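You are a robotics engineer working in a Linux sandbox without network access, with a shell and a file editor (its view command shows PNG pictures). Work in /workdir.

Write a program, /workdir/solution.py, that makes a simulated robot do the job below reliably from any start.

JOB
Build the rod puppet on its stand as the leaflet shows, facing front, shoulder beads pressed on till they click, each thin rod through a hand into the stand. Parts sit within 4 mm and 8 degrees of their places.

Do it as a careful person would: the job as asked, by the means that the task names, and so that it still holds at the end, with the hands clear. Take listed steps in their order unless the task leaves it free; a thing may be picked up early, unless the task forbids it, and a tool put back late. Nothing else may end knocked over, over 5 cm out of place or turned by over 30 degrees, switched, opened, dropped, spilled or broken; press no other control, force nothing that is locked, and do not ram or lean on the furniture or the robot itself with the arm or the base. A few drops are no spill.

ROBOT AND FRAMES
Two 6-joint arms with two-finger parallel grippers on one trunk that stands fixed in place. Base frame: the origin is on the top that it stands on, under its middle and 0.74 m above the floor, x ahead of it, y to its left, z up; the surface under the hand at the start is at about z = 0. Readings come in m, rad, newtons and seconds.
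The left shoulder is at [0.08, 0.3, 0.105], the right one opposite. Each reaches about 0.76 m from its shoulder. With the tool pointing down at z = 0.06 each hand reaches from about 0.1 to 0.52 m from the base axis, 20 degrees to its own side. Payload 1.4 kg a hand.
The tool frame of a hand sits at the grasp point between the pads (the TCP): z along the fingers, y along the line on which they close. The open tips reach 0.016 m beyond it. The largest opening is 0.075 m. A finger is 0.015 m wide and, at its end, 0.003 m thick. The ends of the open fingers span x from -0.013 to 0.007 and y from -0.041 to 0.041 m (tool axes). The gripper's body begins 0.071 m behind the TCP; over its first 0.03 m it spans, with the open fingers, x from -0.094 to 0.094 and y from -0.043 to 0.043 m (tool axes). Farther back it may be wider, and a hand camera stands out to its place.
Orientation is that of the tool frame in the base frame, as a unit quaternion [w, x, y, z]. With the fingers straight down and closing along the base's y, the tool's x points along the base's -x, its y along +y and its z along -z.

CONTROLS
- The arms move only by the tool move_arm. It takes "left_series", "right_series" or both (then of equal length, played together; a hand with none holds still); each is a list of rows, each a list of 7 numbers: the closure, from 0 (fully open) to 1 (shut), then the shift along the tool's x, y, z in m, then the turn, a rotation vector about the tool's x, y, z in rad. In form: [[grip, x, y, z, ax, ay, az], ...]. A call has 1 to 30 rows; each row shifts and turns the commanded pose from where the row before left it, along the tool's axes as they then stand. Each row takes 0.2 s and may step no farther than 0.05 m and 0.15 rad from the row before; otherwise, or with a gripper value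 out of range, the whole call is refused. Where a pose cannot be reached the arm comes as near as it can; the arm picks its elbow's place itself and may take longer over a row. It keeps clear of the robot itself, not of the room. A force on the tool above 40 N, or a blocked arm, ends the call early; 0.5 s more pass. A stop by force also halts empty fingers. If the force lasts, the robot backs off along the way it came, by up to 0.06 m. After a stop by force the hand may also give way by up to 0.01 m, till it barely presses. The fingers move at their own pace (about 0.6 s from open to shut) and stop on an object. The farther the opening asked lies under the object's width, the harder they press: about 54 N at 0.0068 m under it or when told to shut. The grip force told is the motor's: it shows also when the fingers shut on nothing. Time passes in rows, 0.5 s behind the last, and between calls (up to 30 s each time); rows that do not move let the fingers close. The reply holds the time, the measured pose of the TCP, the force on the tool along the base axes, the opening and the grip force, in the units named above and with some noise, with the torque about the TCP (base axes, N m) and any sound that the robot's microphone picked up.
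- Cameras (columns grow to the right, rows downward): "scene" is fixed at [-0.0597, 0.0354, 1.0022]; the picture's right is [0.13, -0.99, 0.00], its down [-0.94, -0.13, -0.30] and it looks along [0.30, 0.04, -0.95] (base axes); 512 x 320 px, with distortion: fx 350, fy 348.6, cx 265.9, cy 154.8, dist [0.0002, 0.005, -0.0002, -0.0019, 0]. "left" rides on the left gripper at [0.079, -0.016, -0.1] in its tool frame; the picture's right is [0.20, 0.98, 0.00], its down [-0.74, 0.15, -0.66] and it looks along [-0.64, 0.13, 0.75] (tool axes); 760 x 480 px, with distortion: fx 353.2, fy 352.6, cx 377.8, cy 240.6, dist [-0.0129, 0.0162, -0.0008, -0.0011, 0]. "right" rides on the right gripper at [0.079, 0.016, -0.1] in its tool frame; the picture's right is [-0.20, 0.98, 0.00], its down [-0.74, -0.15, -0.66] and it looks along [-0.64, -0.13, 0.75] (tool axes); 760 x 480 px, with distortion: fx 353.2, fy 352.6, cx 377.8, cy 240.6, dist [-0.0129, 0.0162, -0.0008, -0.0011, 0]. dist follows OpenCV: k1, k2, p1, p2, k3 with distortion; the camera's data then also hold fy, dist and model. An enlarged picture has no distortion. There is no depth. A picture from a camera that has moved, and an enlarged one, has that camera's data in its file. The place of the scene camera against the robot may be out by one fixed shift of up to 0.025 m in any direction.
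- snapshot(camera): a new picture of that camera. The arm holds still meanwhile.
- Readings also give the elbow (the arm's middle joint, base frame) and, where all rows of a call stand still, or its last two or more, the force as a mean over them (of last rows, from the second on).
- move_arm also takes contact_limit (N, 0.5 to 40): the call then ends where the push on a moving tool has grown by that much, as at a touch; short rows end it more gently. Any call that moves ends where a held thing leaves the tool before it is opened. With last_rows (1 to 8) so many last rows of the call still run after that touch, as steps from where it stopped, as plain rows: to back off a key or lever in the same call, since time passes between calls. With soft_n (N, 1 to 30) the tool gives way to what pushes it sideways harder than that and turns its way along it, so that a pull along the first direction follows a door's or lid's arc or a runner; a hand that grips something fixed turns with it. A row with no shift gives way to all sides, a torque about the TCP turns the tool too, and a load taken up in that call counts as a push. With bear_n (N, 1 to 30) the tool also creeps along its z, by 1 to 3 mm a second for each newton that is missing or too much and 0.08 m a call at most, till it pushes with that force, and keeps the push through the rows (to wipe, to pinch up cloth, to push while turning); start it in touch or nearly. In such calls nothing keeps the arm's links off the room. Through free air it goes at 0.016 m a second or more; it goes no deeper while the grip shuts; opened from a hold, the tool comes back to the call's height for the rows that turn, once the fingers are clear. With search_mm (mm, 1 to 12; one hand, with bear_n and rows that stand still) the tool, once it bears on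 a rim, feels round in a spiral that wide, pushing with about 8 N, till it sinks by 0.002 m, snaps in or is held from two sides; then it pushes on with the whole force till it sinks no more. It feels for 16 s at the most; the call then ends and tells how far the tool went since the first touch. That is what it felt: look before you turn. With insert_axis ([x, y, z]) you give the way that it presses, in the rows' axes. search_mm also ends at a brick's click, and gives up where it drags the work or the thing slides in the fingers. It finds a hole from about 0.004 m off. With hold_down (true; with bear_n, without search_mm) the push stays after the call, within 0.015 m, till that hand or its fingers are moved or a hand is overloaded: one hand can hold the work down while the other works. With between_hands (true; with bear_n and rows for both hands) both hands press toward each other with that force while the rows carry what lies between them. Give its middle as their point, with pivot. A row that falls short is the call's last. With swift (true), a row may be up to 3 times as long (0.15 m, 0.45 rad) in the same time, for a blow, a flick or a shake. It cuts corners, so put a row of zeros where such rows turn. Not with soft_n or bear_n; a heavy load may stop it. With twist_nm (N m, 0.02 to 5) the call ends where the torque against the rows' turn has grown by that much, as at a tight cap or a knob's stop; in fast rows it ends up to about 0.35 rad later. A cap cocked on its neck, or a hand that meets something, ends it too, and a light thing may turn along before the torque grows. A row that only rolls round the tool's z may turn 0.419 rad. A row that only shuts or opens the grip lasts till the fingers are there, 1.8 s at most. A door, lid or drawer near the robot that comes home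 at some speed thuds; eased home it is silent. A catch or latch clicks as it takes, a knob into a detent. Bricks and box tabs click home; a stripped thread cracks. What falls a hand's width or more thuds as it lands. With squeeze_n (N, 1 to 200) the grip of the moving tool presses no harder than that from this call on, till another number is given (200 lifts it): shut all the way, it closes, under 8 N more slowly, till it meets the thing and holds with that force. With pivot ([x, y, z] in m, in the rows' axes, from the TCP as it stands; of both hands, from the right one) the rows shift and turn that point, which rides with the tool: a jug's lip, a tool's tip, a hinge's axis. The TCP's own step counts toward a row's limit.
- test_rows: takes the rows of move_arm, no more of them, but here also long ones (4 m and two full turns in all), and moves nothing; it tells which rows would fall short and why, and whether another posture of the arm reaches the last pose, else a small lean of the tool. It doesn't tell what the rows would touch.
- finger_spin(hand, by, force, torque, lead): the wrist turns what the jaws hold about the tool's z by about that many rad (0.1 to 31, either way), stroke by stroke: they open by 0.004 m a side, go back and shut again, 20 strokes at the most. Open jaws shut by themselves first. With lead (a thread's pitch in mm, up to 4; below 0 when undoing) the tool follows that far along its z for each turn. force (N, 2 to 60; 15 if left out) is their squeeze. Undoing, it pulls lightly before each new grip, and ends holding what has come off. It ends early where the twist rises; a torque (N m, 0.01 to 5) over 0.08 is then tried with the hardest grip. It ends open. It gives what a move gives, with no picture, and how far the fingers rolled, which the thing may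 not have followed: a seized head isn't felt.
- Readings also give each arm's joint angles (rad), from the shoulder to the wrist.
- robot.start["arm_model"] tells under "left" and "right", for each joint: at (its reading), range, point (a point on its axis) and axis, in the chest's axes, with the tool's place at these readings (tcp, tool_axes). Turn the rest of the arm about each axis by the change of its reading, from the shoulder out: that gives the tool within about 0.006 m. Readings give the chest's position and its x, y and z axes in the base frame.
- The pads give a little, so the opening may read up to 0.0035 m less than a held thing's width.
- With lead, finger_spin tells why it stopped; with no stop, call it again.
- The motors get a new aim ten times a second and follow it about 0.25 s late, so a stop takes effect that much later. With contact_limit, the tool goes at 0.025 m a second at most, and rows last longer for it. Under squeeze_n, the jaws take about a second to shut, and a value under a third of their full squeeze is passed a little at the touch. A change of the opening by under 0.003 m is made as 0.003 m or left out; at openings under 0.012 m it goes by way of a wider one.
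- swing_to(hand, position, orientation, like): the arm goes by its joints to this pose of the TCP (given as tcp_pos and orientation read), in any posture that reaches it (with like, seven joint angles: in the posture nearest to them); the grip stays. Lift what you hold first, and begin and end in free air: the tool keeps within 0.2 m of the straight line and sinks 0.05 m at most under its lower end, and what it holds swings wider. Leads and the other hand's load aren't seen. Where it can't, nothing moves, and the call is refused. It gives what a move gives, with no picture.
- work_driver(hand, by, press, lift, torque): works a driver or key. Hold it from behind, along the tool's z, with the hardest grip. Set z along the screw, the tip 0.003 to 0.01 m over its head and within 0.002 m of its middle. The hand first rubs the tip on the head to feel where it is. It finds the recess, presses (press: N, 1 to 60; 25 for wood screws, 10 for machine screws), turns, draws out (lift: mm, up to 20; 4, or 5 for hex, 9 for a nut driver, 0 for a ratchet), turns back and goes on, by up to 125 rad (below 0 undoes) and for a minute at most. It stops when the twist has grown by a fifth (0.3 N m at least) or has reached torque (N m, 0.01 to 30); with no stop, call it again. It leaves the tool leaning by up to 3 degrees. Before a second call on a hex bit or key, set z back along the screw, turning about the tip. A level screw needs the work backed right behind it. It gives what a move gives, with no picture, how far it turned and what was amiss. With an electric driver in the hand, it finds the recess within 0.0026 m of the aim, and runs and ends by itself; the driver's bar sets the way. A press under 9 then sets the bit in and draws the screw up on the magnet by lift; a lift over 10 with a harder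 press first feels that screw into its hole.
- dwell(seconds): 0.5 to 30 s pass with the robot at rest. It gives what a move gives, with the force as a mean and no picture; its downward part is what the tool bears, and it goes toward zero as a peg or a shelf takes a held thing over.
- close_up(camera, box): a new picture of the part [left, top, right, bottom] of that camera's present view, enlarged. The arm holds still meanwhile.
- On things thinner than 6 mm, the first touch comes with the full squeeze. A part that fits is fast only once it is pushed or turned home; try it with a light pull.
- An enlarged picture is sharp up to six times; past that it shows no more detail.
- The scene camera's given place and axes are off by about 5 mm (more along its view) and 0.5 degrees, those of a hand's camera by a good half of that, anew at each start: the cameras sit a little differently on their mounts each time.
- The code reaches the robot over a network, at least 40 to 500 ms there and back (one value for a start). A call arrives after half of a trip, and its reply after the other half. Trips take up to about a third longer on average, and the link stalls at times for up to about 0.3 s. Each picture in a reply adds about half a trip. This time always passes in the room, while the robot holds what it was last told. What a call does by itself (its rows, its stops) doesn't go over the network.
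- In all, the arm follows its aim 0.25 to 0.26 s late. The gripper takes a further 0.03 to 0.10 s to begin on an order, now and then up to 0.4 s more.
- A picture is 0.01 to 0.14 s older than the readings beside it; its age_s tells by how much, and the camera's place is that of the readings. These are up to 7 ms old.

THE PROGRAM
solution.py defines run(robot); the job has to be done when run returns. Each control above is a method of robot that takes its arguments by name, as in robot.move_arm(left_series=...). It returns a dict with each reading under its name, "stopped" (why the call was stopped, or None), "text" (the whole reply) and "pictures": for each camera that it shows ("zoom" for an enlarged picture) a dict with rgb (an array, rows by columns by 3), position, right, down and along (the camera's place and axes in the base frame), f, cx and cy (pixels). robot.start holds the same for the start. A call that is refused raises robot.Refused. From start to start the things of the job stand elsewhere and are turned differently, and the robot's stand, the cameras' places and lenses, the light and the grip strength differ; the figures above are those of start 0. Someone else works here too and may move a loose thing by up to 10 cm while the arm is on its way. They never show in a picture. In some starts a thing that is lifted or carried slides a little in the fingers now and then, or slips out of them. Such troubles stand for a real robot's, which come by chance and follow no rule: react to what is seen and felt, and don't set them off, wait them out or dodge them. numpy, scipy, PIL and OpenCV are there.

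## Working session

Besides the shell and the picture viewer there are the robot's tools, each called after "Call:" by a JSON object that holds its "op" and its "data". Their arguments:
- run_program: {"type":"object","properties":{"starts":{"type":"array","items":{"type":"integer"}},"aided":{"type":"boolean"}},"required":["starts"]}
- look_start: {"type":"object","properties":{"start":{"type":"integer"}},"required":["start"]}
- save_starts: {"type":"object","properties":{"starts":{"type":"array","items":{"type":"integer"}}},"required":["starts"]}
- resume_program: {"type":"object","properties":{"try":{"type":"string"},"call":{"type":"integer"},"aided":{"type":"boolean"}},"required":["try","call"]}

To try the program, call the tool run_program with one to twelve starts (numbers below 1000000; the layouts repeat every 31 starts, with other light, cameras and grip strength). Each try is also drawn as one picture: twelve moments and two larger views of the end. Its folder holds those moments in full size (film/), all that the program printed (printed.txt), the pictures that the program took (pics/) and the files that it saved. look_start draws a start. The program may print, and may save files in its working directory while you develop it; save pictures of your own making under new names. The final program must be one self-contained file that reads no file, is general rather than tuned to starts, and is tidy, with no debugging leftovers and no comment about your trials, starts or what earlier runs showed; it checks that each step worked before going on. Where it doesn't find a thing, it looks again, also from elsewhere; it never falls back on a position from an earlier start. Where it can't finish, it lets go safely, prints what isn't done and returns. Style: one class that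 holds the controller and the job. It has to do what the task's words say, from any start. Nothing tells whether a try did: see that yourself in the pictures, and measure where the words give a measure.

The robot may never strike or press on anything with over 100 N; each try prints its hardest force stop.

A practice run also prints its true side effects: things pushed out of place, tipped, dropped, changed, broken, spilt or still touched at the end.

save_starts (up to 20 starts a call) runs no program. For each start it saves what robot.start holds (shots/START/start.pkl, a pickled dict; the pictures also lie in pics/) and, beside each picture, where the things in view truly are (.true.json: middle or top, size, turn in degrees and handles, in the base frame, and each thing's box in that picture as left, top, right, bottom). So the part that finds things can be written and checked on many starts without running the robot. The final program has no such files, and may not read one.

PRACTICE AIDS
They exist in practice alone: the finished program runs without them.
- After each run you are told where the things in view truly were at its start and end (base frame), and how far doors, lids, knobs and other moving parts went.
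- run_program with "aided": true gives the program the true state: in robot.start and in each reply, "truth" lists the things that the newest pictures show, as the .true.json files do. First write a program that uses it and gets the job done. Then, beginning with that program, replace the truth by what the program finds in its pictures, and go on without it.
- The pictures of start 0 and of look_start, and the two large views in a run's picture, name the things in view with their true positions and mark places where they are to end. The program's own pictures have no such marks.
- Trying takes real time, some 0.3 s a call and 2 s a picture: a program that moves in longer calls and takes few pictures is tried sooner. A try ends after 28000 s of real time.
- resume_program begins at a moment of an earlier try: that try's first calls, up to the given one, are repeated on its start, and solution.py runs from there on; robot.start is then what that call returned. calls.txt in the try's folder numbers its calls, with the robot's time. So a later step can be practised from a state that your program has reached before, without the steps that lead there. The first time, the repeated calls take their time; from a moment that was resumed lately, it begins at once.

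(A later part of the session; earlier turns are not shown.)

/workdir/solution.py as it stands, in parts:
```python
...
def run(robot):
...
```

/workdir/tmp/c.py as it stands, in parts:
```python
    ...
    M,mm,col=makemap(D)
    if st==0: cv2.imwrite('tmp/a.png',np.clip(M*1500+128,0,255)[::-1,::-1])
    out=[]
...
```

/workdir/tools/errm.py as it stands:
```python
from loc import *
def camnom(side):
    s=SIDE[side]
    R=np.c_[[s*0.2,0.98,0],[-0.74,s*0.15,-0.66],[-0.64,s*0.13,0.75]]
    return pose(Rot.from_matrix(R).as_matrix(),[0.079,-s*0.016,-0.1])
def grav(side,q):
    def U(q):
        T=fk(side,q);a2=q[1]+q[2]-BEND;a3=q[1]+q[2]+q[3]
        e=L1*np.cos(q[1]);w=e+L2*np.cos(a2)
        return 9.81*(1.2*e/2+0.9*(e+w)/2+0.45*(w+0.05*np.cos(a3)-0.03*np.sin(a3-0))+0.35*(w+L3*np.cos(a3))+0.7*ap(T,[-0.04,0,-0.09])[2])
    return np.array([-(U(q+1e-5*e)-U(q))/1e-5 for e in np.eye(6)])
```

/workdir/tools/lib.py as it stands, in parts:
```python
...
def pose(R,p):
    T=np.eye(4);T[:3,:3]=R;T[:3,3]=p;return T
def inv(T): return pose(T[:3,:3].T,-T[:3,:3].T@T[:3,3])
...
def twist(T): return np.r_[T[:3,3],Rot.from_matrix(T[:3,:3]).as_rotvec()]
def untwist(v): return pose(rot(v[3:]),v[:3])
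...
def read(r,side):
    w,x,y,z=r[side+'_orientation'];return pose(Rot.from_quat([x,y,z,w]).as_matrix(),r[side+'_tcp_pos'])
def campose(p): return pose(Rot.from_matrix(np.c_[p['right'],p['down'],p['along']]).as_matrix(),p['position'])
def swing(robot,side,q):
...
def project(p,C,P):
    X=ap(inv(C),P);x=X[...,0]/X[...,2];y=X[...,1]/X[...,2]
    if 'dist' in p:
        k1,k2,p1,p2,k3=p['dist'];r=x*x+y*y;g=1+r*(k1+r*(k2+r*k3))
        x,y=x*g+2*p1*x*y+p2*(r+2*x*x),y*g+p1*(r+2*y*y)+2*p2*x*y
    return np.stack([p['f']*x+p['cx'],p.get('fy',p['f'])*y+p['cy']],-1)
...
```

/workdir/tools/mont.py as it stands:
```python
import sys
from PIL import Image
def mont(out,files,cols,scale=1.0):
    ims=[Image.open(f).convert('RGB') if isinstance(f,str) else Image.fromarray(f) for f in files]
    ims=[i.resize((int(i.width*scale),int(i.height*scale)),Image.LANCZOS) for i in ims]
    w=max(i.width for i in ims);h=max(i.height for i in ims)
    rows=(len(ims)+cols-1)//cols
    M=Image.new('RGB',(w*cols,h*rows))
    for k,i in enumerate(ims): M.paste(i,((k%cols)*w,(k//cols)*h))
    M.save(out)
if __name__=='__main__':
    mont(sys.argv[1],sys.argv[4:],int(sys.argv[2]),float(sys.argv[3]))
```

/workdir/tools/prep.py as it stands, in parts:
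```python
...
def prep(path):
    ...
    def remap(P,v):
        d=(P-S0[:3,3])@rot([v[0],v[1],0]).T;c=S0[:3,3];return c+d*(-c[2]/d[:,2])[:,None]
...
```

Call:
{"op": "run_program", "data": {"starts": [3,10,13,0,8], "aided": true}}

```text
start 3: the program ran to its end; ended at 126 s after 103 calls; force stops 0; side effects: none; picture: runs/007_start3/film.png
truly, at the start (base frame, m): thick main rod middle [0.427, -0.06, 0.101], turned -99.0 degrees; batik puppet skirt middle [0.442, 0.297, 0.039], turned 144.0 degrees; red sash ring middle [0.259, 0.256, 0.007], turned 62.0 degrees; green puppet torso middle [0.466, 0.526, 0.027], turned -64.0 degrees; blue collar middle [0.236, 0.172, 0.006], turned 169.0 degrees; white-faced puppet head middle [0.35, 0.237, 0.036], turned 156.0 degrees; gold puppet crown middle [0.277, 0.494, 0.021], turned -99.0 degrees; red-cuffed puppet arm middle [0.248, -0.023, 0.054], turned -89.0 degrees; thin hand rod middle [0.415, -0.137, 0.07], turned -99.0 degrees; blue-cuffed puppet arm middle [0.249, -0.115, 0.054], turned -90.0 degrees; thin hand rod middle [0.404, -0.206, 0.07], turned -99.0 degrees; rod holder middle [0.41, -0.133, 0.013], turned -99.0 degrees; white paint tin middle [0.604, -0.343, 0.025], turned -59.0 degrees; red paint tin middle [0.639, -0.282, 0.025], turned -99.0 degrees; arm holder middle [0.258, -0.069, 0.042], turned -90.0 degrees; puppet leaflet middle [0.656, 0.08, 0.133], turned -99.0 degrees
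truly, at the end (base frame, m): thick main rod middle [0.427, -0.06, 0.101], turned -99.0 degrees; batik puppet skirt middle [0.442, 0.297, 0.039], turned 144.0 degrees; red sash ring middle [0.259, 0.256, 0.007], turned 62.0 degrees; green puppet torso middle [0.466, 0.526, 0.027], turned -64.0 degrees; blue collar middle [0.236, 0.172, 0.006], turned 169.0 degrees; white-faced puppet head middle [0.35, 0.237, 0.036], turned 156.0 degrees; gold puppet crown middle [0.277, 0.494, 0.021], turned -99.0 degrees; red-cuffed puppet arm middle [0.248, -0.023, 0.054], turned -89.0 degrees; thin hand rod middle [0.415, -0.137, 0.07], turned -99.0 degrees; blue-cuffed puppet arm middle [0.249, -0.115, 0.054], turned -90.0 degrees; thin hand rod middle [0.404, -0.206, 0.07], turned -99.0 degrees; red shoulder bead middle [0.215, -0.189, 0.008], turned 66.0 degrees

start 10: the program ran to its end; ended at 111 s after 95 calls; force stops 0; side effects: none; picture: runs/007_start10/film.png
truly, at the start (base frame, m): thick main rod middle [0.383, -0.278, 0.101], turned -100.0 degrees; batik puppet skirt middle [0.3, 0.109, 0.039], turned -116.0 degrees; red sash ring middle [0.202, 0.209, 0.007], turned -11.0 degrees; green puppet torso middle [0.581, 0.351, 0.027], turned 94.0 degrees; blue collar middle [0.443, 0.175, 0.006], turned 165.0 degrees; white-faced puppet head middle [0.192, -0.033, 0.036], turned -131.0 degrees; gold puppet crown middle [0.461, 0.328, 0.021], turned -31.0 degrees; red-cuffed puppet arm middle [0.25, -0.25, 0.054], turned -91.0 degrees; thin hand rod middle [0.37, -0.354, 0.07], turned -100.0 degrees; blue-cuffed puppet arm middle [0.249, -0.342, 0.054], turned -91.0 degrees; thin hand rod middle [0.358, -0.423, 0.07], turned -100.0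 degrees; red shoulder bead middle [0.108, -0.483, 0.008], turned 84.0 degrees; rod holder middle [0.365, -0.351, 0.013], turned -100.0 degrees; arm holder middle [0.259, -0.296, 0.042], turned -91.0 degrees; red paint tin middle [0.604, -0.459, 0.025], turned -99.0 degrees; puppet leaflet middle [0.621, -0.097, 0.133], turned -99.0 degrees
truly, at the end (base frame, m): thick main rod middle [0.383, -0.278, 0.101], turned -100.0 degrees; batik puppet skirt middle [0.3, 0.109, 0.039], turned -116.0 degrees; red sash ring middle [0.202, 0.209, 0.007], turned -11.0 degrees; green puppet torso middle [0.581, 0.351, 0.027], turned 94.0 degrees; blue collar middle [0.443, 0.175, 0.006], turned 165.0 degrees; white-faced puppet head middle [0.192, -0.033, 0.036], turned -131.0 degrees; gold puppet crown middle [0.461, 0.328, 0.021], turned -31.0 degrees; red-cuffed puppet arm middle [0.25, -0.25, 0.054], turned -91.0 degrees; thin hand rod middle [0.37, -0.354, 0.07], turned -100.0 degrees; blue-cuffed puppet arm middle [0.249, -0.342, 0.054], turned -91.0 degrees; thin hand rod middle [0.358, -0.423, 0.07], turned -100.0 degrees; red shoulder bead middle [0.154, -0.428, 0.008], turned -98.0 degrees; red shoulder bead middle [0.108, -0.483, 0.008], turned 84.0 degrees; arm holder middle [0.259, -0.296, 0.042], turned -91.0 degrees; rod holder middle [0.365, -0.351, 0.013], turned -100.0 degrees

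start 13: the program ran to its end; ended at 72 s after 56 calls; force stops 0; side effects: none; picture: runs/007_start13/film.png
truly, at the start (base frame, m): thick main rod middle [0.389, -0.198, 0.101], turned -96.0 degrees; batik puppet skirt middle [0.318, 0.193, 0.039], turned 135.0 degrees; red sash ring middle [0.137, 0.0, 0.007], turned -120.0 degrees; green puppet torso middle [0.208, 0.047, 0.027], turned 67.0 degrees; white-faced puppet head middle [0.408, 0.363, 0.036], turned -65.0 degrees; gold puppet crown middle [0.46, 0.205, 0.021], turned -69.0 degrees; red-cuffed puppet arm middle [0.14, -0.158, 0.054], turned -67.0 degrees; thin hand rod middle [0.382, -0.275, 0.07], turned -96.0 degrees; blue-cuffed puppet arm middle [0.175, -0.243, 0.054], turned -68.0 degrees; thin hand rod middle [0.375, -0.345, 0.07], turned -96.0 degrees; red shoulder bead middle [0.186, -0.34, 0.008], turned 101.0 degrees; red shoulder bead middle [0.215, -0.31, 0.008], turned -148.0 degrees; rod holder middle [0.377, -0.272, 0.013], turned -96.0 degrees; red paint tin middle [0.604, -0.388, 0.025], turned -99.0 degrees; arm holder middle [0.166, -0.197, 0.042], turned -68.0 degrees; puppet leaflet middle [0.621, -0.026, 0.133], turned -99.0 degrees
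truly, at the end (base frame, m): thick main rod middle [0.389, -0.198, 0.101], turned -96.0 degrees; batik puppet skirt middle [0.318, 0.193, 0.039], turned 135.0 degrees; red sash ring middle [0.137, 0.0, 0.007], turned -120.0 degrees; green puppet torso middle [0.208, 0.047, 0.027], turned 67.0 degrees; blue collar middle [0.286, 0.385, 0.006], turned 17.0 degrees; white-faced puppet head middle [0.408, 0.363, 0.036], turned -65.0 degrees; gold puppet crown middle [0.46, 0.205, 0.021], turned -69.0 degrees; red-cuffed puppet arm middle [0.14, -0.158, 0.054], turned -67.0 degrees; thin hand rod middle [0.382, -0.275, 0.07], turned -96.0 degrees; blue-cuffed puppet arm middle [0.175, -0.243, 0.054], turned -68.0 degrees; red shoulder bead middle [0.186, -0.34, 0.008], turned 101.0 degrees; arm holder middle [0.166, -0.197, 0.042], turned -68.0 degrees; rod holder middle [0.377, -0.272, 0.013], turned -96.0 degrees; puppet leaflet middle [0.621, -0.026, 0.133], turned -99.0 degrees

start 0: the program ran to its end; ended at 276 s after 196 calls; force stops 0; side effects: none; picture: runs/007_start0/film.png
truly, at the start (base frame, m): thick main rod middle [0.392, -0.166, 0.101], turned -99.0 degrees; batik puppet skirt middle [0.185, 0.06, 0.039], turned -83.0 degrees; red sash ring middle [0.247, 0.126, 0.007], turned 142.0 degrees; green puppet torso middle [0.341, 0.271, 0.027], turned -53.0 degrees; blue collar middle [0.241, 0.307, 0.006], turned -45.0 degrees; white-faced puppet head middle [0.334, 0.16, 0.036], turned 126.0 degrees; gold puppet crown middle [0.393, 0.372, 0.021], turned 37.0 degrees; red-cuffed puppet arm middle [0.117, -0.109, 0.054], turned -64.0 degrees; thin hand rod middle [0.379, -0.243, 0.07], turned -99.0 degrees; blue-cuffed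 puppet arm middle [0.157, -0.192, 0.054], turned -64.0 degrees; thin hand rod middle [0.368, -0.312, 0.07], turned -99.0 degrees; red shoulder bead middle [0.26, -0.335, 0.008], turned -99.0 degrees; red shoulder bead middle [0.298, -0.358, 0.008], turned 131.0 degrees; rod holder middle [0.375, -0.239, 0.013], turned -99.0 degrees; red paint tin middle [0.604, -0.388, 0.025], turned -99.0 degrees; white paint tin middle [0.568, -0.449, 0.025], turned -59.0 degrees
truly, at the end (base frame, m): thick main rod middle [0.392, -0.166, 0.101], turned -99.0 degrees; batik puppet skirt middle [0.185, 0.06, 0.039], turned -83.0 degrees; red sash ring middle [0.247, 0.126, 0.007], turned 142.0 degrees; blue collar middle [0.241, 0.307, 0.006], turned -45.0 degrees; white-faced puppet head middle [0.334, 0.16, 0.036], turned 126.0 degrees; gold puppet crown middle [0.393, 0.372, 0.021], turned 37.0 degrees; red-cuffed puppet arm middle [0.117, -0.109, 0.054], turned -64.0 degrees; thin hand rod middle [0.379, -0.243, 0.07], turned -99.0 degrees; blue-cuffed puppet arm middle [0.157, -0.192, 0.054], turned -64.0 degrees; thin hand rod middle [0.368, -0.312, 0.07], turned -99.0 degrees; red shoulder bead middle [0.26, -0.335, 0.008], turned -99.0 degrees; red shoulder bead middle [0.298, -0.358, 0.008], turned 131.0 degrees; puppet leaflet middle [0.621, -0.026, 0.133], turned -99.0 degrees; arm holder middle [0.145, -0.146, 0.042], turned -64.0 degrees; rod holder middle [0.375, -0.239, 0.013], turned -99.0 degrees

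start 8: the program ran to its end; ended at 276 s after 196 calls; force stops 0; side effects: none; picture: runs/007_start8/film.png
truly, at the start (base frame, m): thick main rod middle [0.454, -0.16, 0.101], turned -130.0 degrees; batik puppet skirt middle [0.362, 0.204, 0.039], turned 63.0 degrees; red sash ring middle [0.294, 0.29, 0.007], turned -8.0 degrees; green puppet torso middle [0.178, 0.423, 0.027], turned 67.0 degrees; blue collar middle [0.49, 0.289, 0.006], turned 69.0 degrees; white-faced puppet head middle [0.236, 0.19, 0.036], turned -101.0 degrees; gold puppet crown middle [0.529, 0.484, 0.021], turned -121.0 degrees; red-cuffed puppet arm middle [0.16, -0.111, 0.054], turned -75.0 degrees; thin hand rod middle [0.405, -0.22, 0.07], turned -130.0 degrees; blue-cuffed puppet arm middle [0.183, -0.2, 0.054], turned -76.0 degrees; thin hand rod middle [0.36, -0.274, 0.07], turned -130.0 degrees; red shoulder bead middle [0.269, -0.246, 0.008], turned -103.0 degrees; red shoulder bead middle [0.238, -0.372, 0.008], turned -140.0 degrees; rod holder middle [0.402, -0.215, 0.013], turned -130.0 degrees; white paint tin middle [0.604, -0.414, 0.025], turned -59.0 degrees; red paint tin middle [0.639, -0.353, 0.025], turned -99.0 degrees
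truly, at the end (base frame, m): thick main rod middle [0.454, -0.16, 0.101], turned -130.0 degrees; batik puppet skirt middle [0.362, 0.204, 0.039], turned 63.0 degrees; red sash ring middle [0.294, 0.29, 0.007], turned -8.0 degrees; green puppet torso middle [0.178, 0.423, 0.027], turned 67.0 degrees; blue collar middle [0.49, 0.289, 0.006], turned 69.0 degrees; white-faced puppet head middle [0.236, 0.19, 0.036], turned -101.0 degrees; gold puppet crown middle [0.529, 0.484, 0.021], turned -121.0 degrees; red-cuffed puppet arm middle [0.16, -0.111, 0.054], turned -75.0 degrees; thin hand rod middle [0.405, -0.22, 0.07], turned -130.0 degrees; blue-cuffed puppet arm middle [0.183, -0.2, 0.054], turned -76.0 degrees; thin hand rod middle [0.36, -0.274, 0.07], turned -130.0 degrees; red shoulder bead middle [0.269, -0.246, 0.008], turned -103.0 degrees; red shoulder bead middle [0.238, -0.372, 0.008], turned -140.0 degrees; arm holder middle [0.18, -0.153, 0.042], turned -75.0 degrees; rod holder middle [0.402, -0.215, 0.013], turned -130.0 degrees; puppet leaflet middle [0.656, 0.009, 0.133], turned -99.0 degrees
```

```bash
cd /workdir; export OMP_NUM_THREADS=1; for s in 3 10 13 0 8; do echo $s; done | xargs -P2 -I{} python3 tools/prep.py runs/007_start{}/data.pkl tmp/h{}.pkl; python3 - <<'E'
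import sys;sys.path.insert(0,'tools')
from prep import *
np.set_printoptions(precision=2,suppress=True,linewidth=200)
for st in (0,8):
    D=pickle.load(open(f'tmp/h{st}.pkl','rb'))
    X=camnom('left')
    base=None
    for m in 'ABCD':
        E=[]
        for t in (m,m+'2'):
            F=[d for d in D if d[0]==t]
            e=np.array([(d[2]['C']@inv(X))[:3,3]-fk('left',d[3]['q'])[:3,3] for d in F])*1000
            r=np.array([read(d[3],'left')[:3,3]-fk('left',d[3]['q'])[:3,3] for d in F])*1000
            print(st,t,'true sd',e.std(0),'read mean',r.mean(0),'sd',r.std(0));E.append(e)
        print('     step',(E[1]-E[0]).mean(0),(E[1]-E[0]).std(0))
D=pickle.load(open('tmp/h13.pkl','rb'))
mont('tmp/a.png',[d[2]['rgb'][::-1,::-1] for d in D if d[0]=='grip'][:10],4,0.62)
ims=[]
for st in (3,10):
  D=pickle.load(open(f'tmp/h{st}.pkl','rb'))
  for i,d in enumerate(D):
    if d[1]!='scene' and 'dist' not in d[2]:
        im=d[2]['rgb'][::-1,::-1][:,100:660].copy();cv2.putText(im,f'{st}:{i}',(5,40),0,1.4,(255,255,0),3);ims.append(im)
mont('tmp/b.png',ims,6,0.56)
E
```

```text
10 tilt [-0.51075409  0.2949793 ] 0.13355435938884722
11 tilt [0.2216534  0.46271279] 0.154628820216942
6 tilt [ 0.37392555 -0.08356026] 0.1818122830925711
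80 tilt [-0.45181835  0.15764589] 0.12328392178812873
80 tilt [ 0.18565009 -0.08690591] 0.14568604316199887
0 A true sd [0.2  0.48 0.38] read mean [-1.66 -4.13 -2.13] sd [0.23 0.44 0.39]
0 A2 true sd [0.42 0.25 0.35] read mean [-1.75 -3.79 -1.8 ] sd [0.43 0.23 0.36]
     step [0.01 0.44 0.25] [0.38 0.44 0.51]
0 B true sd [0.92 1.44 1.51] read mean [-0.64 -0.24 -1.3 ] sd [0.6  0.91 1.47]
0 B2 true sd [1.09 1.11 1.2 ] read mean [-0.47 -0.26  1.96] sd [0.69 0.58 1.12]
     step [ 0.13 -0.09  3.12] [0.34 0.42 1.63]
0 C true sd [0.85 0.56 0.56] read mean [ 0.33 -1.24  0.9 ] sd [0.66 0.42 0.56]
0 C2 true sd [0.77 0.57 0.79] read mean [-0.25 -0.74  1.36] sd [0.71 0.37 0.79]
     step [-0.56  0.48  0.15] [0.3  0.2  0.86]
0 D true sd [0.47 0.43 1.36] read mean [-0.67 -3.85  4.05] sd [0.44 0.46 1.29]
0 D2 true sd [0.58 0.37 1.27] read mean [-0.44 -3.59  3.23] sd [0.57 0.4  1.19]
     step [ 0.27  0.26 -0.91] [0.25 0.3  0.51]
8 A true sd [0.81 0.69 0.65] read mean [-2.54 -3.69 -2.6 ] sd [0.83 0.58 0.67]
8 A2 true sd [0.26 0.57 0.72] read mean [-2.35 -3.14 -1.91] sd [0.35 0.58 0.76]
     step [0.24 0.66 0.58] [0.89 0.92 0.92]
8 B true sd [1.06 1.26 1.92] read mean [-0.16 -0.44 -1.57] sd [0.75 0.73 1.83]
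8 B2 true sd [1.12 1.1  1.49] read mean [-0.95  0.26  0.95] sd [0.79 0.75 1.46]
     step [-0.82  0.71  2.43] [0.59 0.48 2.01]
8 C true sd [0.66 0.49 1.13] read mean [ 0.32 -1.62  0.97] sd [0.56 0.53 1.16]
8 C2 true sd [0.5  0.52 1.48] read mean [-1.03 -0.4   1.27] sd [0.46 0.5  1.44]
     step [-1.37  1.24  0.15] [0.58 0.48 1.85]
8 D true sd [0.72 0.67 1.68] read mean [-0.79 -2.32  3.94] sd [0.71 0.59 1.59]
8 D2 true sd [0.66 0.47 1.5 ] read mean [-0.63 -2.33  3.34] sd [0.6  0.51 1.48]
     step [ 0.24  0.16 -0.67] [0.51 0.44 1.38]
```

View /workdir/tmp/a.png

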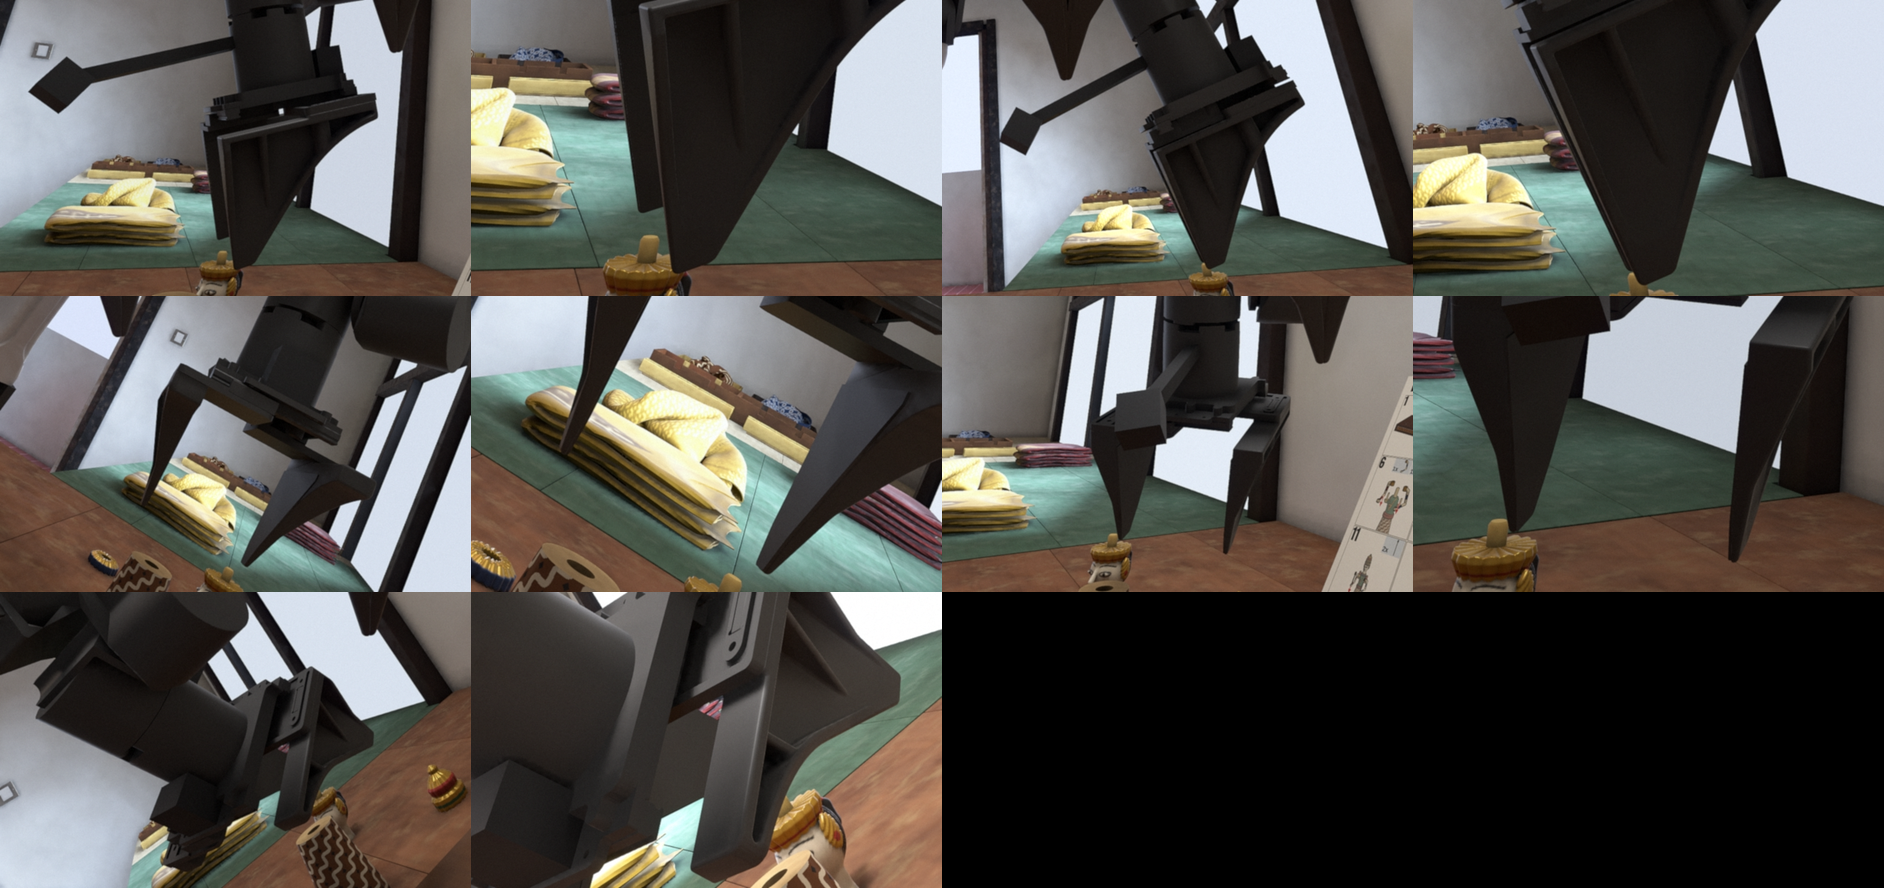

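View /workdir/tmp/b.png

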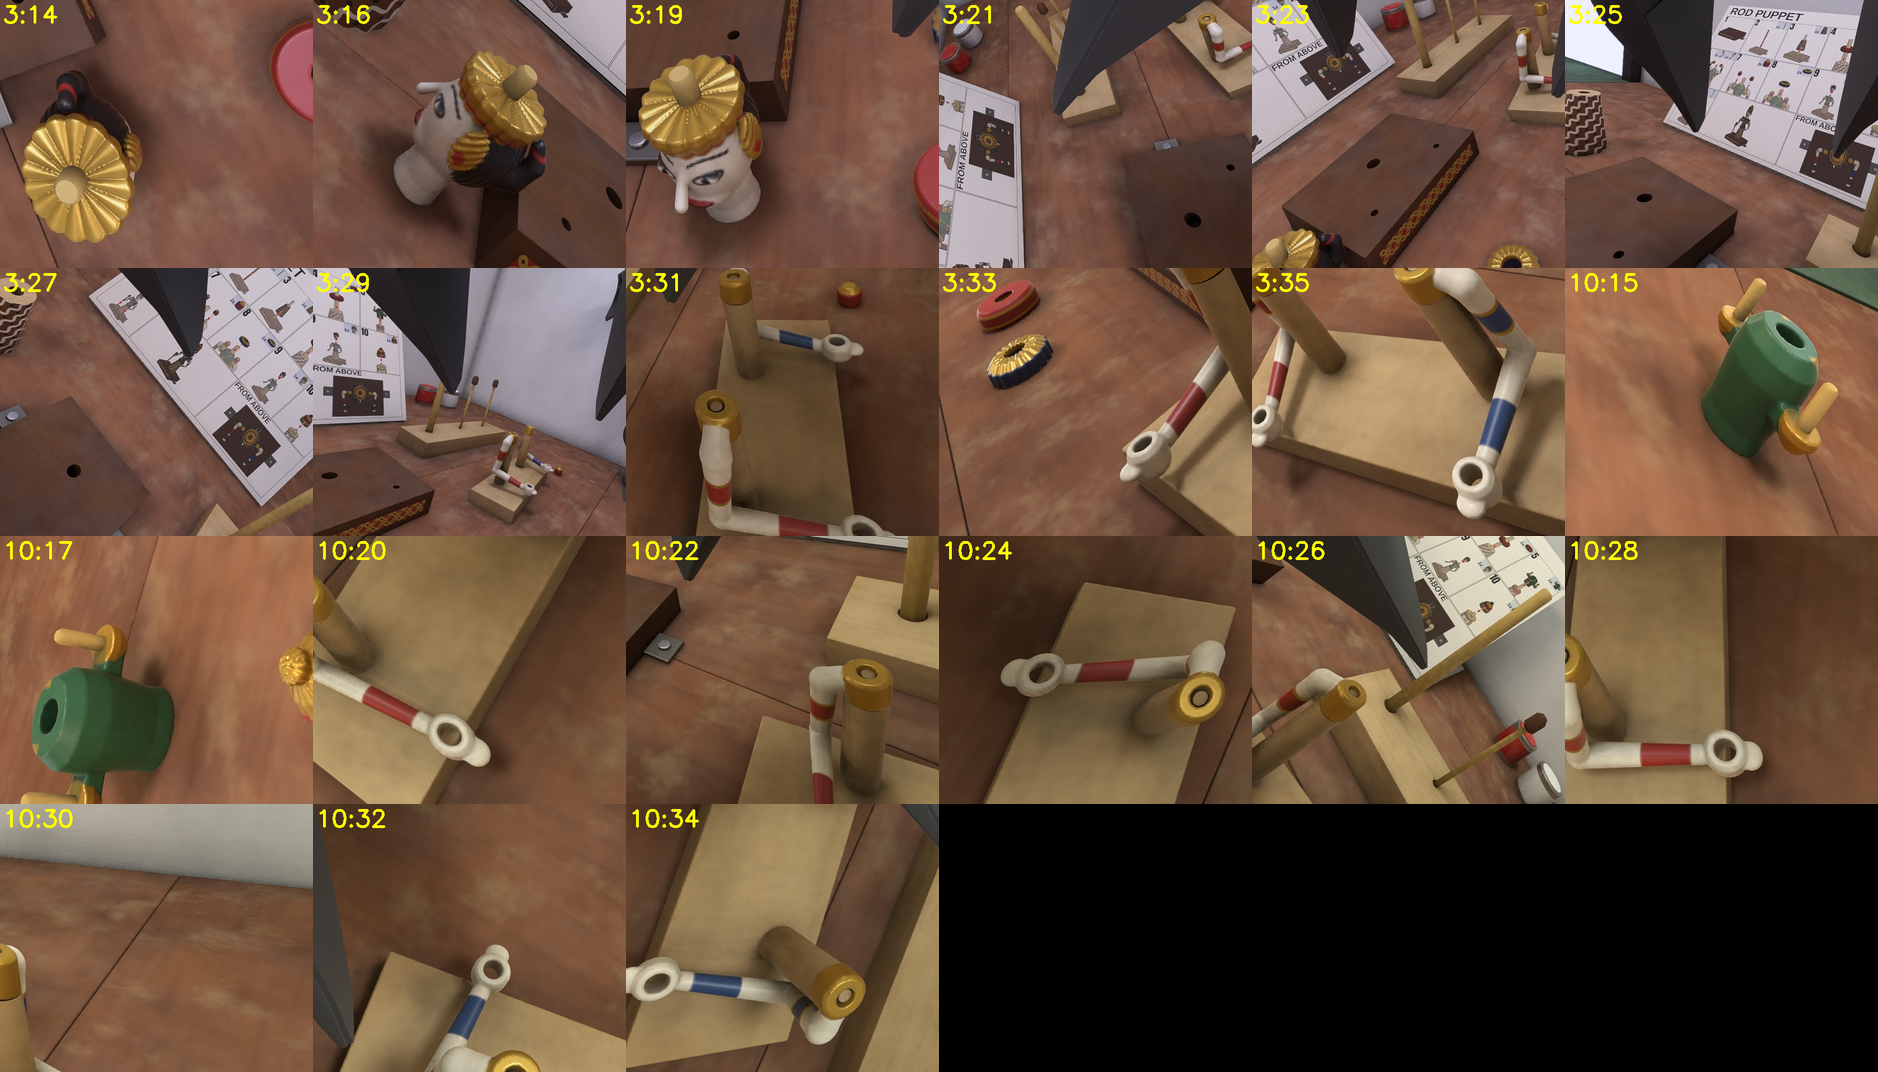

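```bash
cd /workdir; cat > tools/pv.py <<'E'
from prep import *
def planeview(p,T,xr,yr,res,grid=10):
    """plane = T's x (right), y (up); mm"""
    xs=np.arange(xr[0],xr[1],res);ys=np.arange(yr[1],yr[0],-res)
    G=np.stack(np.meshgrid(xs,ys),-1)/1000;P=ap(T,np.dstack([G,0*G[...,0]]))
    uv=project(p,p['C'],P).astype(np.float32)
    im=cv2.remap(p['rgb'],uv[...,0],uv[...,1],cv2.INTER_CUBIC)
    im=(255*(im/255)**0.7).astype(np.uint8);o=im.copy()
    for x in np.arange(np.ceil(xr[0]/grid)*grid,xr[1],grid):
        u=int(round((x-xr[0])/res));cv2.line(o,(u,0),(u,9999),(0,255,255),1);cv2.putText(im,'%d'%x,(u+2,12),0,0.42,(255,255,0),1);cv2.putText(o,'%d'%x,(u+2,12),0,0.42,(255,255,0),1)
    for y in np.arange(np.ceil(yr[0]/grid)*grid,yr[1],grid):
        v=int(round((yr[1]-y)/res));cv2.line(o,(0,v),(9999,v),(0,255,255),1);cv2.putText(im,'%d'%y,(2,v-2),0,0.42,(255,255,0),1);cv2.putText(o,'%d'%y,(2,v-2),0,0.42,(255,255,0),1)
    return cv2.addWeighted(im,0.65,o,0.35,0)
def frame(o,x,y): x=np.array(x,float);y=np.array(y,float);return pose(np.c_[x,y,np.cross(x,y)],o)
E
python3 - <<'E'
import sys;sys.path.insert(0,'tools')
from pv import *
D=pickle.load(open('tmp/h13.pkl','rb'))
H=[i for i,d in enumerate(D) if d[0]=='held']
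print([('C' in D[i][2],'C' in D[i+1][2]) for i in H])
Cs,Q,G,X,S,_=pickle.load(open(f'tmp/err13.pkl','rb'))
def fitarm(side):
    def mod(v,q): return untwist(v[:6])@fk(side,q+v[6:12])@untwist(v[12:])
    f=lambda v:np.r_[np.ravel([twist(inv(mod(v,q))@C@inv(X[side]))*[1e3,1e3,1e3,200,200,200] for C,q,s in zip(Cs,Q,S) if s==side]),v*np.r_[[5]*12,50,50,50,100,100,100]]
    v=least_squares(f,np.zeros(18)).x;print(v[12:]);return v,mod
vl,ml=fitarm('left');vr,mr=fitarm('right')
ims=[]
for k,pl in ((1,([0,-0.0075,0],[-1,0,0],[0,0,-1])),(2,([0.005,0,0],[0,1,0],[0,0,-1]))):
    i=H[k];v=vl.copy();v[12:]=0
    T=ml(v,ik('left',campose(D[i][2])@inv(X['left'])))
    p=D[i+2][2];p['C']=mr(vr,ik('right',campose(p)@inv(X['right'])))@X['right']
    ims.append(planeview(p,T@frame(*pl),(-115,115) if k==1 else (-100,100),(-25,165),0.23))
mont('tmp/a.png',ims,2)
E
```

```text
[(True, False), (True, False), (True, False), (True, False), (True, True)]
[ 0.00174482  0.00138296 -0.00122209 -0.00318567  0.00323098 -0.00010676]
[ 0.00483637  0.0012197  -0.00481681  0.00129263 -0.00068159 -0.00014498]
```

View /workdir/tmp/a.png

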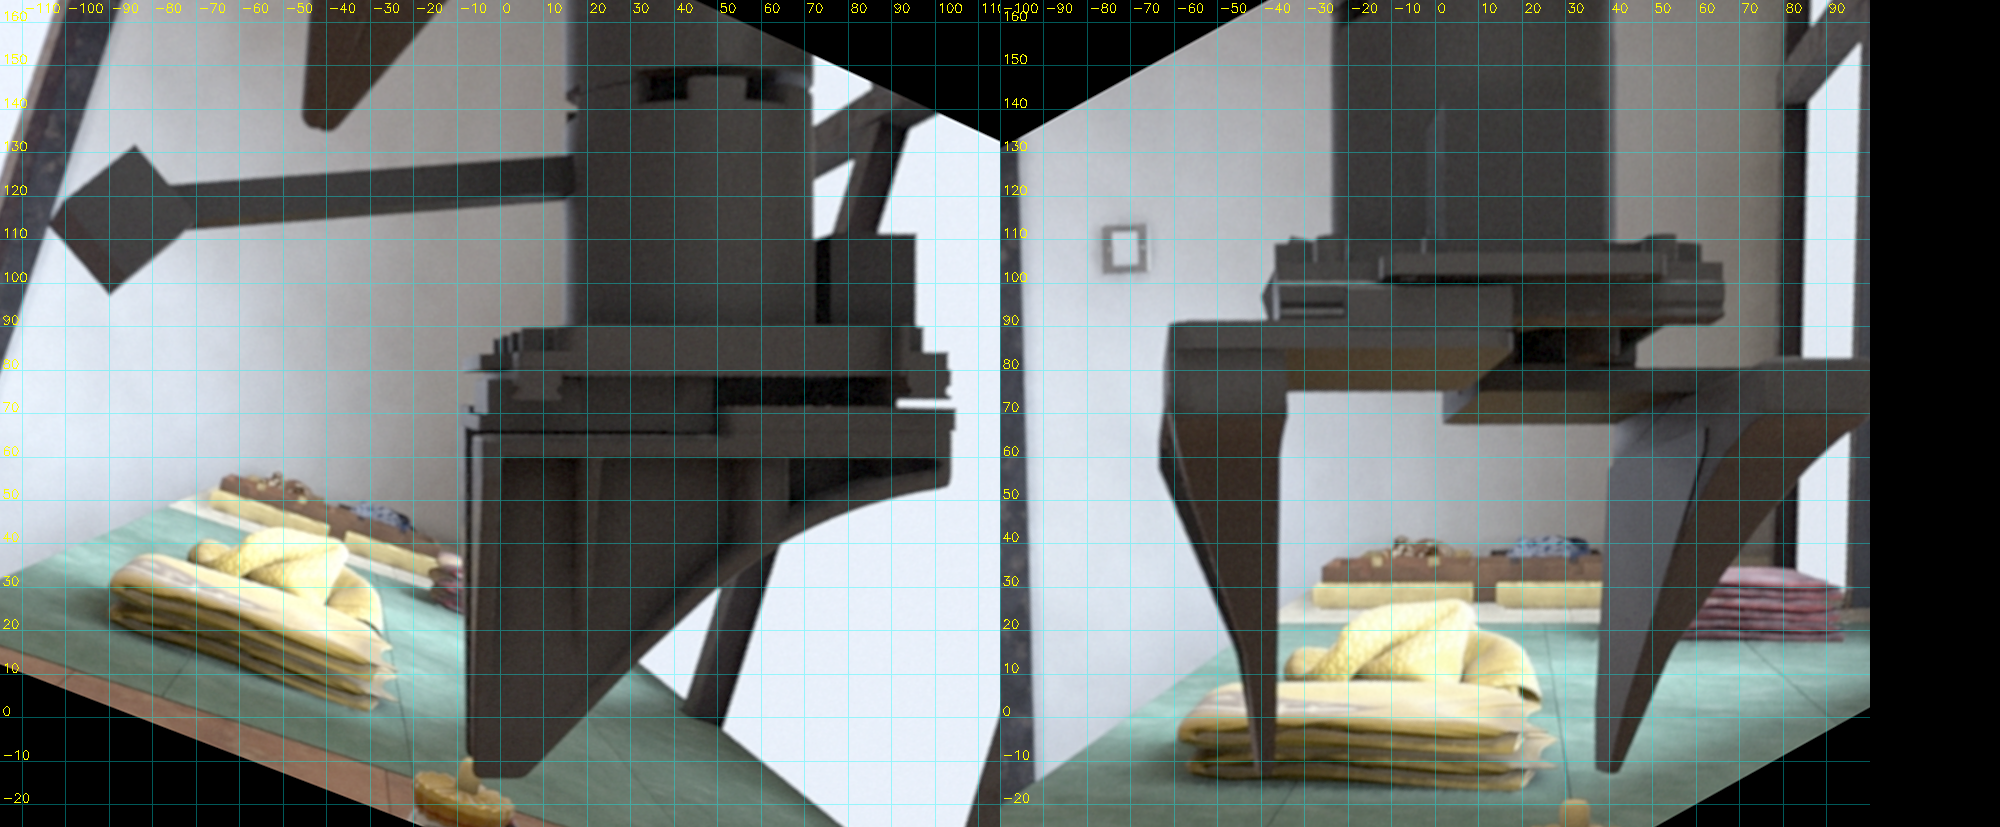

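```bash
cd /workdir
mkdir -p src; cat > src/a_geometry.py <<'E'
"""Builds the rod puppet. Lengths are in mm and angles in rad; a pose is a 4 x 4 matrix."""
import itertools
from types import SimpleNamespace as Record

import cv2
import numpy as np
from scipy import ndimage
from scipy.optimize import least_squares
from scipy.spatial import ConvexHull
from scipy.spatial.transform import Rotation

UP = np.array([0.0, 0.0, 1.0])


# ---------------------------------------------------------------- poses and cameras

def pose(turn=None, place=(0, 0, 0)):
    result = np.eye(4)
    if turn is not None:
        result[:3, :3] = turn
    result[:3, 3] = place
    return result


def rotation(vector):
    return Rotation.from_rotvec(vector).as_matrix()


def shift(place):
    return pose(None, place)


def upright(x, y, yaw, z=0.0):
    return pose(rotation(UP * yaw), (x, y, z))


def yaw_of(frame):
    return np.arctan2(frame[1, 0], frame[0, 0])


def invert(frame):
    return np.linalg.inv(frame)


def apply(frame, points):
    return np.asarray(points, float) @ frame[:3, :3].T + frame[:3, 3]


def to_step(frame):
    """A pose as its shift and its rotation vector."""
    return np.r_[frame[:3, 3], Rotation.from_matrix(frame[:3, :3]).as_rotvec()]


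def from_step(step):
    return pose(rotation(step[3:]), step[:3])


def length(vectors):
    return np.linalg.norm(vectors, axis=-1)


def unit(vectors):
    vectors = np.asarray(vectors, float)
    return vectors / np.maximum(length(vectors), 1e-12)[..., None]


def swing(start, end):
    """The least rotation that takes one direction to another."""
    axis = np.cross(unit(start), unit(end))
    return rotation(unit(axis) * np.arctan2(length(axis), unit(start) @ unit(end)))


def project(view, points):
    local = (np.asarray(points, float) - view.pose[:3, 3]) @ view.pose[:3, :3]
    return view.f * local[..., :2] / np.maximum(local[..., 2:], 1.0) + view.centre


def sight_lines(view, pixels):
    flat = (np.asarray(pixels, float) - view.centre) / view.f
    return unit(np.concatenate([flat, np.ones_like(flat[..., :1])], -1)) @ view.pose[:3, :3].T


def on_level(view, pixels, height=0.0):
    """Where the pixels' lines of sight meet a level plane."""
    lines = sight_lines(view, pixels)
    return view.pose[:3, 3] + lines * (height - view.pose[2, 3]) / np.minimum(lines[..., 2:], -1e-3)


def inside(view, pixels, border=2):
    return np.all((pixels >= border) & (pixels <= np.array(view.size) - 1 - border), -1)


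def sample(image, pixels):
    pixels = pixels.astype(np.float32)
    return cv2.remap(image, pixels[..., 0], pixels[..., 1], cv2.INTER_LINEAR, borderMode=cv2.BORDER_REPLICATE)


def pinhole(picture):
    """A picture of the robot's as a view without distortion."""
    rgb, f = picture["rgb"], picture["f"]
    centre = np.array([picture["cx"], picture["cy"]])
    if "dist" in picture:
        lens = np.array([[f, 0, centre[0]], [0, picture["fy"], centre[1]], [0, 0, 1]])
        ideal = np.array([[f, 0, centre[0]], [0, f, centre[1]], [0, 0, 1]])
        warp = cv2.initUndistortRectifyMap(lens, np.array(picture["dist"], float), None, ideal,
                                           rgb.shape[1::-1], cv2.CV_32FC1)
        rgb = cv2.remap(rgb, *warp, cv2.INTER_CUBIC, borderMode=cv2.BORDER_REPLICATE)
    axes = Rotation.from_matrix(np.c_[picture["right"], picture["down"], picture["along"]]).as_matrix()
    return Record(rgb=rgb.astype(np.float32), f=f, centre=centre, size=rgb.shape[1::-1],
                  pose=pose(axes, 1000 * np.asarray(picture["position"])))


# ---------------------------------------------------------------- shapes

TABLE, WOOD, GOLD, RED, GREEN, BLUE, WHITE, BLACK, BROWN, BATIK, GREY, BORE = range(12)
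NOTHING = -1


def lathe(profile, at=(0, 0, 0), axis=UP):
    """A turned surface as cones. Profile rows: radius, height, colour up to the next row."""
    axis, cones = unit(axis), []
    for (r0, h0, colour), (r1, h1, *_) in zip(profile, profile[1:]):
        if h1 < h0:
            r0, h0, r1, h1 = r1, h1, r0, h0
        cones.append([*(np.array(at) + h0 * axis), *axis, max(h1 - h0, 0.02), r0, r1, colour])
    return cones


def limb(start, end, r0, r1, bands):
    """A tapering stick. Bands: the fraction of its length at which each colour begins."""
    axis = np.subtract(end, start)
    rows = [(r0 + part * (r1 - r0), part * length(axis), colour) for part, colour in [*bands, (1, None)]]
    return lathe(rows, start, axis)


def ball(at, radius, colour):
    angles = np.linspace(0, np.pi, 7)
    return lathe([(radius * np.sin(a), -radius * np.cos(a), colour) for a in angles], at)


def block(corners, colour):
    """A convex solid, with its faces' planes and its edges."""
    corners = np.array(corners, float)
    hull = ConvexHull(corners)
    edges = [np.intersect1d(hull.simplices[i], hull.simplices[j])
             for i, neighbours in enumerate(hull.neighbors) for j in neighbours
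             if j > i and hull.equations[i, :3] @ hull.equations[j, :3] < 0.999]
    return Record(corners=corners, planes=np.unique(hull.equations.round(5), axis=0),
                  edges=corners[np.array(edges)], colour=colour)


def box(xs, ys, zs, colour):
    return block(list(itertools.product(xs, ys, zs)), colour)


def shape(cones=(), blocks=()):
    cones = np.array(cones, float).reshape(-1, 10)
    base, axis, height, r0, r1 = cones[:, :3], cones[:, 3:6], cones[:, 6], cones[:, 7], cones[:, 8]
    rims = np.unique(np.r_[np.c_[base, axis, r0], np.c_[base + axis * height[:, None].round(1), axis, r1]].round(3), axis=0)
    points = np.concatenate([rims[:, :3], *(b.corners for b in blocks)])
    radii = np.r_[rims[:, 6], np.zeros(len(points) - len(rims))]
    middle = (points.min(0) + points.max(0)) / 2
    return Record(base=base, axis=axis, height=height, r0=r0, slope=(r1 - r0) / height,
                  colour=cones[:, 9].astype(int), rims=rims[rims[:, 6] > 0.5], blocks=list(blocks),
                  middle=middle, radius=(length(points - middle) + radii).max())


def hit_shape(form, eye, lines):
    """Depth and colour at which lines from one eye first meet a shape, all in its own frame."""
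    depth, colour = np.full(len(lines), np.inf), np.full(len(lines), NOTHING)
    if len(form.base):
        offset = eye - form.base
        level, climb = (offset * form.axis).sum(1), lines @ form.axis.T
        radius = form.r0 + form.slope * level
        a = 1 - climb ** 2 * (1 + form.slope ** 2)
        b = lines @ offset.T - climb * (level + form.slope * radius)
        c = (offset ** 2).sum(1) - level ** 2 - radius ** 2
        with np.errstate(invalid="ignore", divide="ignore"):
            root = np.sqrt(b * b - a * c)
            depths = np.stack([(-b - root) / a, (-b + root) / a])
            along = level + depths * climb
            depths = np.where((depths > 0) & (along >= 0) & (along <= form.height), depths, np.inf).min(0)
        depth = depths.min(1)
        colour = np.where(np.isfinite(depth), form.colour[depths.argmin(1)], NOTHING)
    for solid in form.blocks:
        rate = lines @ solid.planes[:, :3].T + 1e-12
        crossing = -(solid.planes[:, :3] @ eye + solid.planes[:, 3]) / rate
        enter, leave = np.where(rate < 0, crossing, -np.inf).max(1), np.where(rate > 0, crossing, np.inf).min(1)
        hit = (enter > 0) & (enter < leave) & (enter < depth)
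        depth[hit], colour[hit] = enter[hit], solid.colour
    return depth, colour


def hit_things(things, eye, lines):
    """Depth, colour and index of the thing that each line from the eye meets first."""
    depth = np.full(len(lines), np.inf)
    colour, index = np.full(len(lines), NOTHING), np.full(len(lines), -1)
    for k, thing in enumerate(things):
        towards = apply(thing.pose, thing.shape.middle) - eye
        near = np.flatnonzero(towards @ towards - np.maximum(lines @ towards, 0) ** 2 < thing.shape.radius ** 2)
        if len(near):
            found, paint = hit_shape(thing.shape, apply(invert(thing.pose), eye), lines[near] @ thing.pose[:3, :3])
            first = found < depth[near]
            depth[near[first]], colour[near[first]], index[near[first]] = found[first], paint[first], k
    return depth, colour, index


def gap_to_shape(form, points):
    """Distance from points in a shape's frame to the shape, its cones taken as solid."""
    gap = np.full(len(points), np.inf)
    if len(form.base):
        level = points @ form.axis.T - (form.base * form.axis).sum(1)
        square = (points ** 2).sum(1)[:, None] - 2 * points @ form.base.T + (form.base ** 2).sum(1)
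        radial = np.sqrt(np.maximum(square - level ** 2, 0))
        within = np.clip(level, 0, form.height)
        capped = np.hypot(np.maximum(radial - form.r0 - form.slope * within, 0), level - within)
        foot = np.clip((level + form.slope * (radial - form.r0)) / (1 + form.slope ** 2), 0, form.height)
        gap = np.minimum(capped, np.hypot(radial - form.r0 - form.slope * foot, level - foot)).min(1)
    for solid in form.blocks:
        gap = np.minimum(gap, (points @ solid.planes[:, :3].T + solid.planes[:, 3]).max(1))
    return gap


def line_points(form, eye, spacing):
    """Points and tangents along the rims, edges and side outlines of a shape, in its own frame."""
    points, tangents = [], []
    for rim in form.rims:
        across = swing(UP, rim[3:6])[:, :2].T
        angles = np.linspace(0, 2 * np.pi, int(np.clip(2 * np.pi * rim[6] / spacing, 12, 72)), endpoint=False)
        points.append(rim[:3] + rim[6] * np.c_[np.cos(angles), np.sin(angles)] @ across)
        tangents.append(np.c_[-np.sin(angles), np.cos(angles)] @ across)
    straight = [edge for solid in form.blocks for edge in solid.edges]
    creases = len(straight)
    for base, axis, height, r0, slope in zip(form.base, form.axis, form.height, form.r0, form.slope):
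        level = (eye - base) @ axis
        out = eye - base - level * axis
        cosine = (r0 + slope * level) / max(length(out), 1e-6)
        if abs(cosine) < 1 and height > 0.3 * spacing:
            ahead, aside = unit(out), np.cross(axis, unit(out))
            for sine in np.sqrt(1 - cosine ** 2) * np.array([-1, 1]):
                spoke = cosine * ahead + sine * aside
                straight.append((base + r0 * spoke, base + height * axis + (r0 + slope * height) * spoke))
    sharp = [np.zeros(len(p), bool) for p in points]
    for k, (start, end) in enumerate(straight):
        count = int(np.clip(round(length(end - start) / spacing), 1, 40))
        points.append(start + np.outer((np.arange(count) + 0.5) / count, end - start))
        tangents.append(np.tile(unit(end - start), (count, 1)))
        sharp.append(np.full(count, k < creases))
    return np.concatenate(points), np.concatenate(tangents), np.concatenate(sharp)


def visible_edges(thing, view, others):
    """The edges of a thing that a view should show: points, normals and the colours on their two sides."""
    eye = view.pose[:3, 3]
    spacing = max(1.2, 2.5 * length(apply(thing.pose, thing.shape.middle) - eye) / view.f)
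    points, tangents, sharp = line_points(thing.shape, apply(invert(thing.pose), eye), spacing)
    points, tangents = apply(thing.pose, points), tangents @ thing.pose[:3, :3].T
    shown = inside(view, project(view, points), 4)
    points, tangents, sharp = points[shown], tangents[shown], sharp[shown]
    normals = unit(np.cross(points - eye, tangents))
    lines = unit(np.r_[points - 0.03 * normals, points + 0.03 * normals] - eye)
    depth, colour, index = (a.reshape(2, -1) for a in hit_things([thing, *others], eye, lines))
    behind = np.minimum(depth - length(points - eye), 1e3)
    own = ((index == 0) & (behind < 3)).any(0)
    open_to_view = (behind > np.where(index == 0, -3, -0.3)).all(0)
    marked = (colour[0] != colour[1]) | (np.abs(behind[0] - behind[1]) > 6) | (sharp & (np.abs(behind) < 0.3).all(0))
    keep = own & open_to_view & marked
    return Record(points=points[keep], normals=normals[keep], colours=colour[:, keep])
E
cat > tools/ds.py <<'E'
import pickle,sys,numpy as np
sys.path.insert(0,'/workdir/tools')
from mont import mont
def load_src(names):
    g={}
    exec(compile('\n\n'.join(open(f'/workdir/src/{n}.py').read() for n in names),'src','exec'),g);return g
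E
python3 - <<'E'
import sys;sys.path.insert(0,'tools')
from pv import *
np.set_printoptions(precision=4,suppress=True)
D=pickle.load(open('tmp/g0.pkl','rb'))
ims=[]
def tile(c):
    return min([d[2] for d in D if d[0]=='map' and 'dist' not in d[2]],key=lambda p:np.abs((project(p,p['C'],c)-[256,160])/[256,160]).max())
for c in ([.185,.06,.078],[.247,.126,.014],[.241,.307,.012],[.26,-.335,.015],[.298,-.358,.015],[.393,.372,.042]):
    ims.append(planeview(tile(c),frame(c,[1,0,0],[0,1,0]),(-30,30),(-30,30),0.2,5))
mont('tmp/a.png',ims,6)
E
```

```text
(no output)
```

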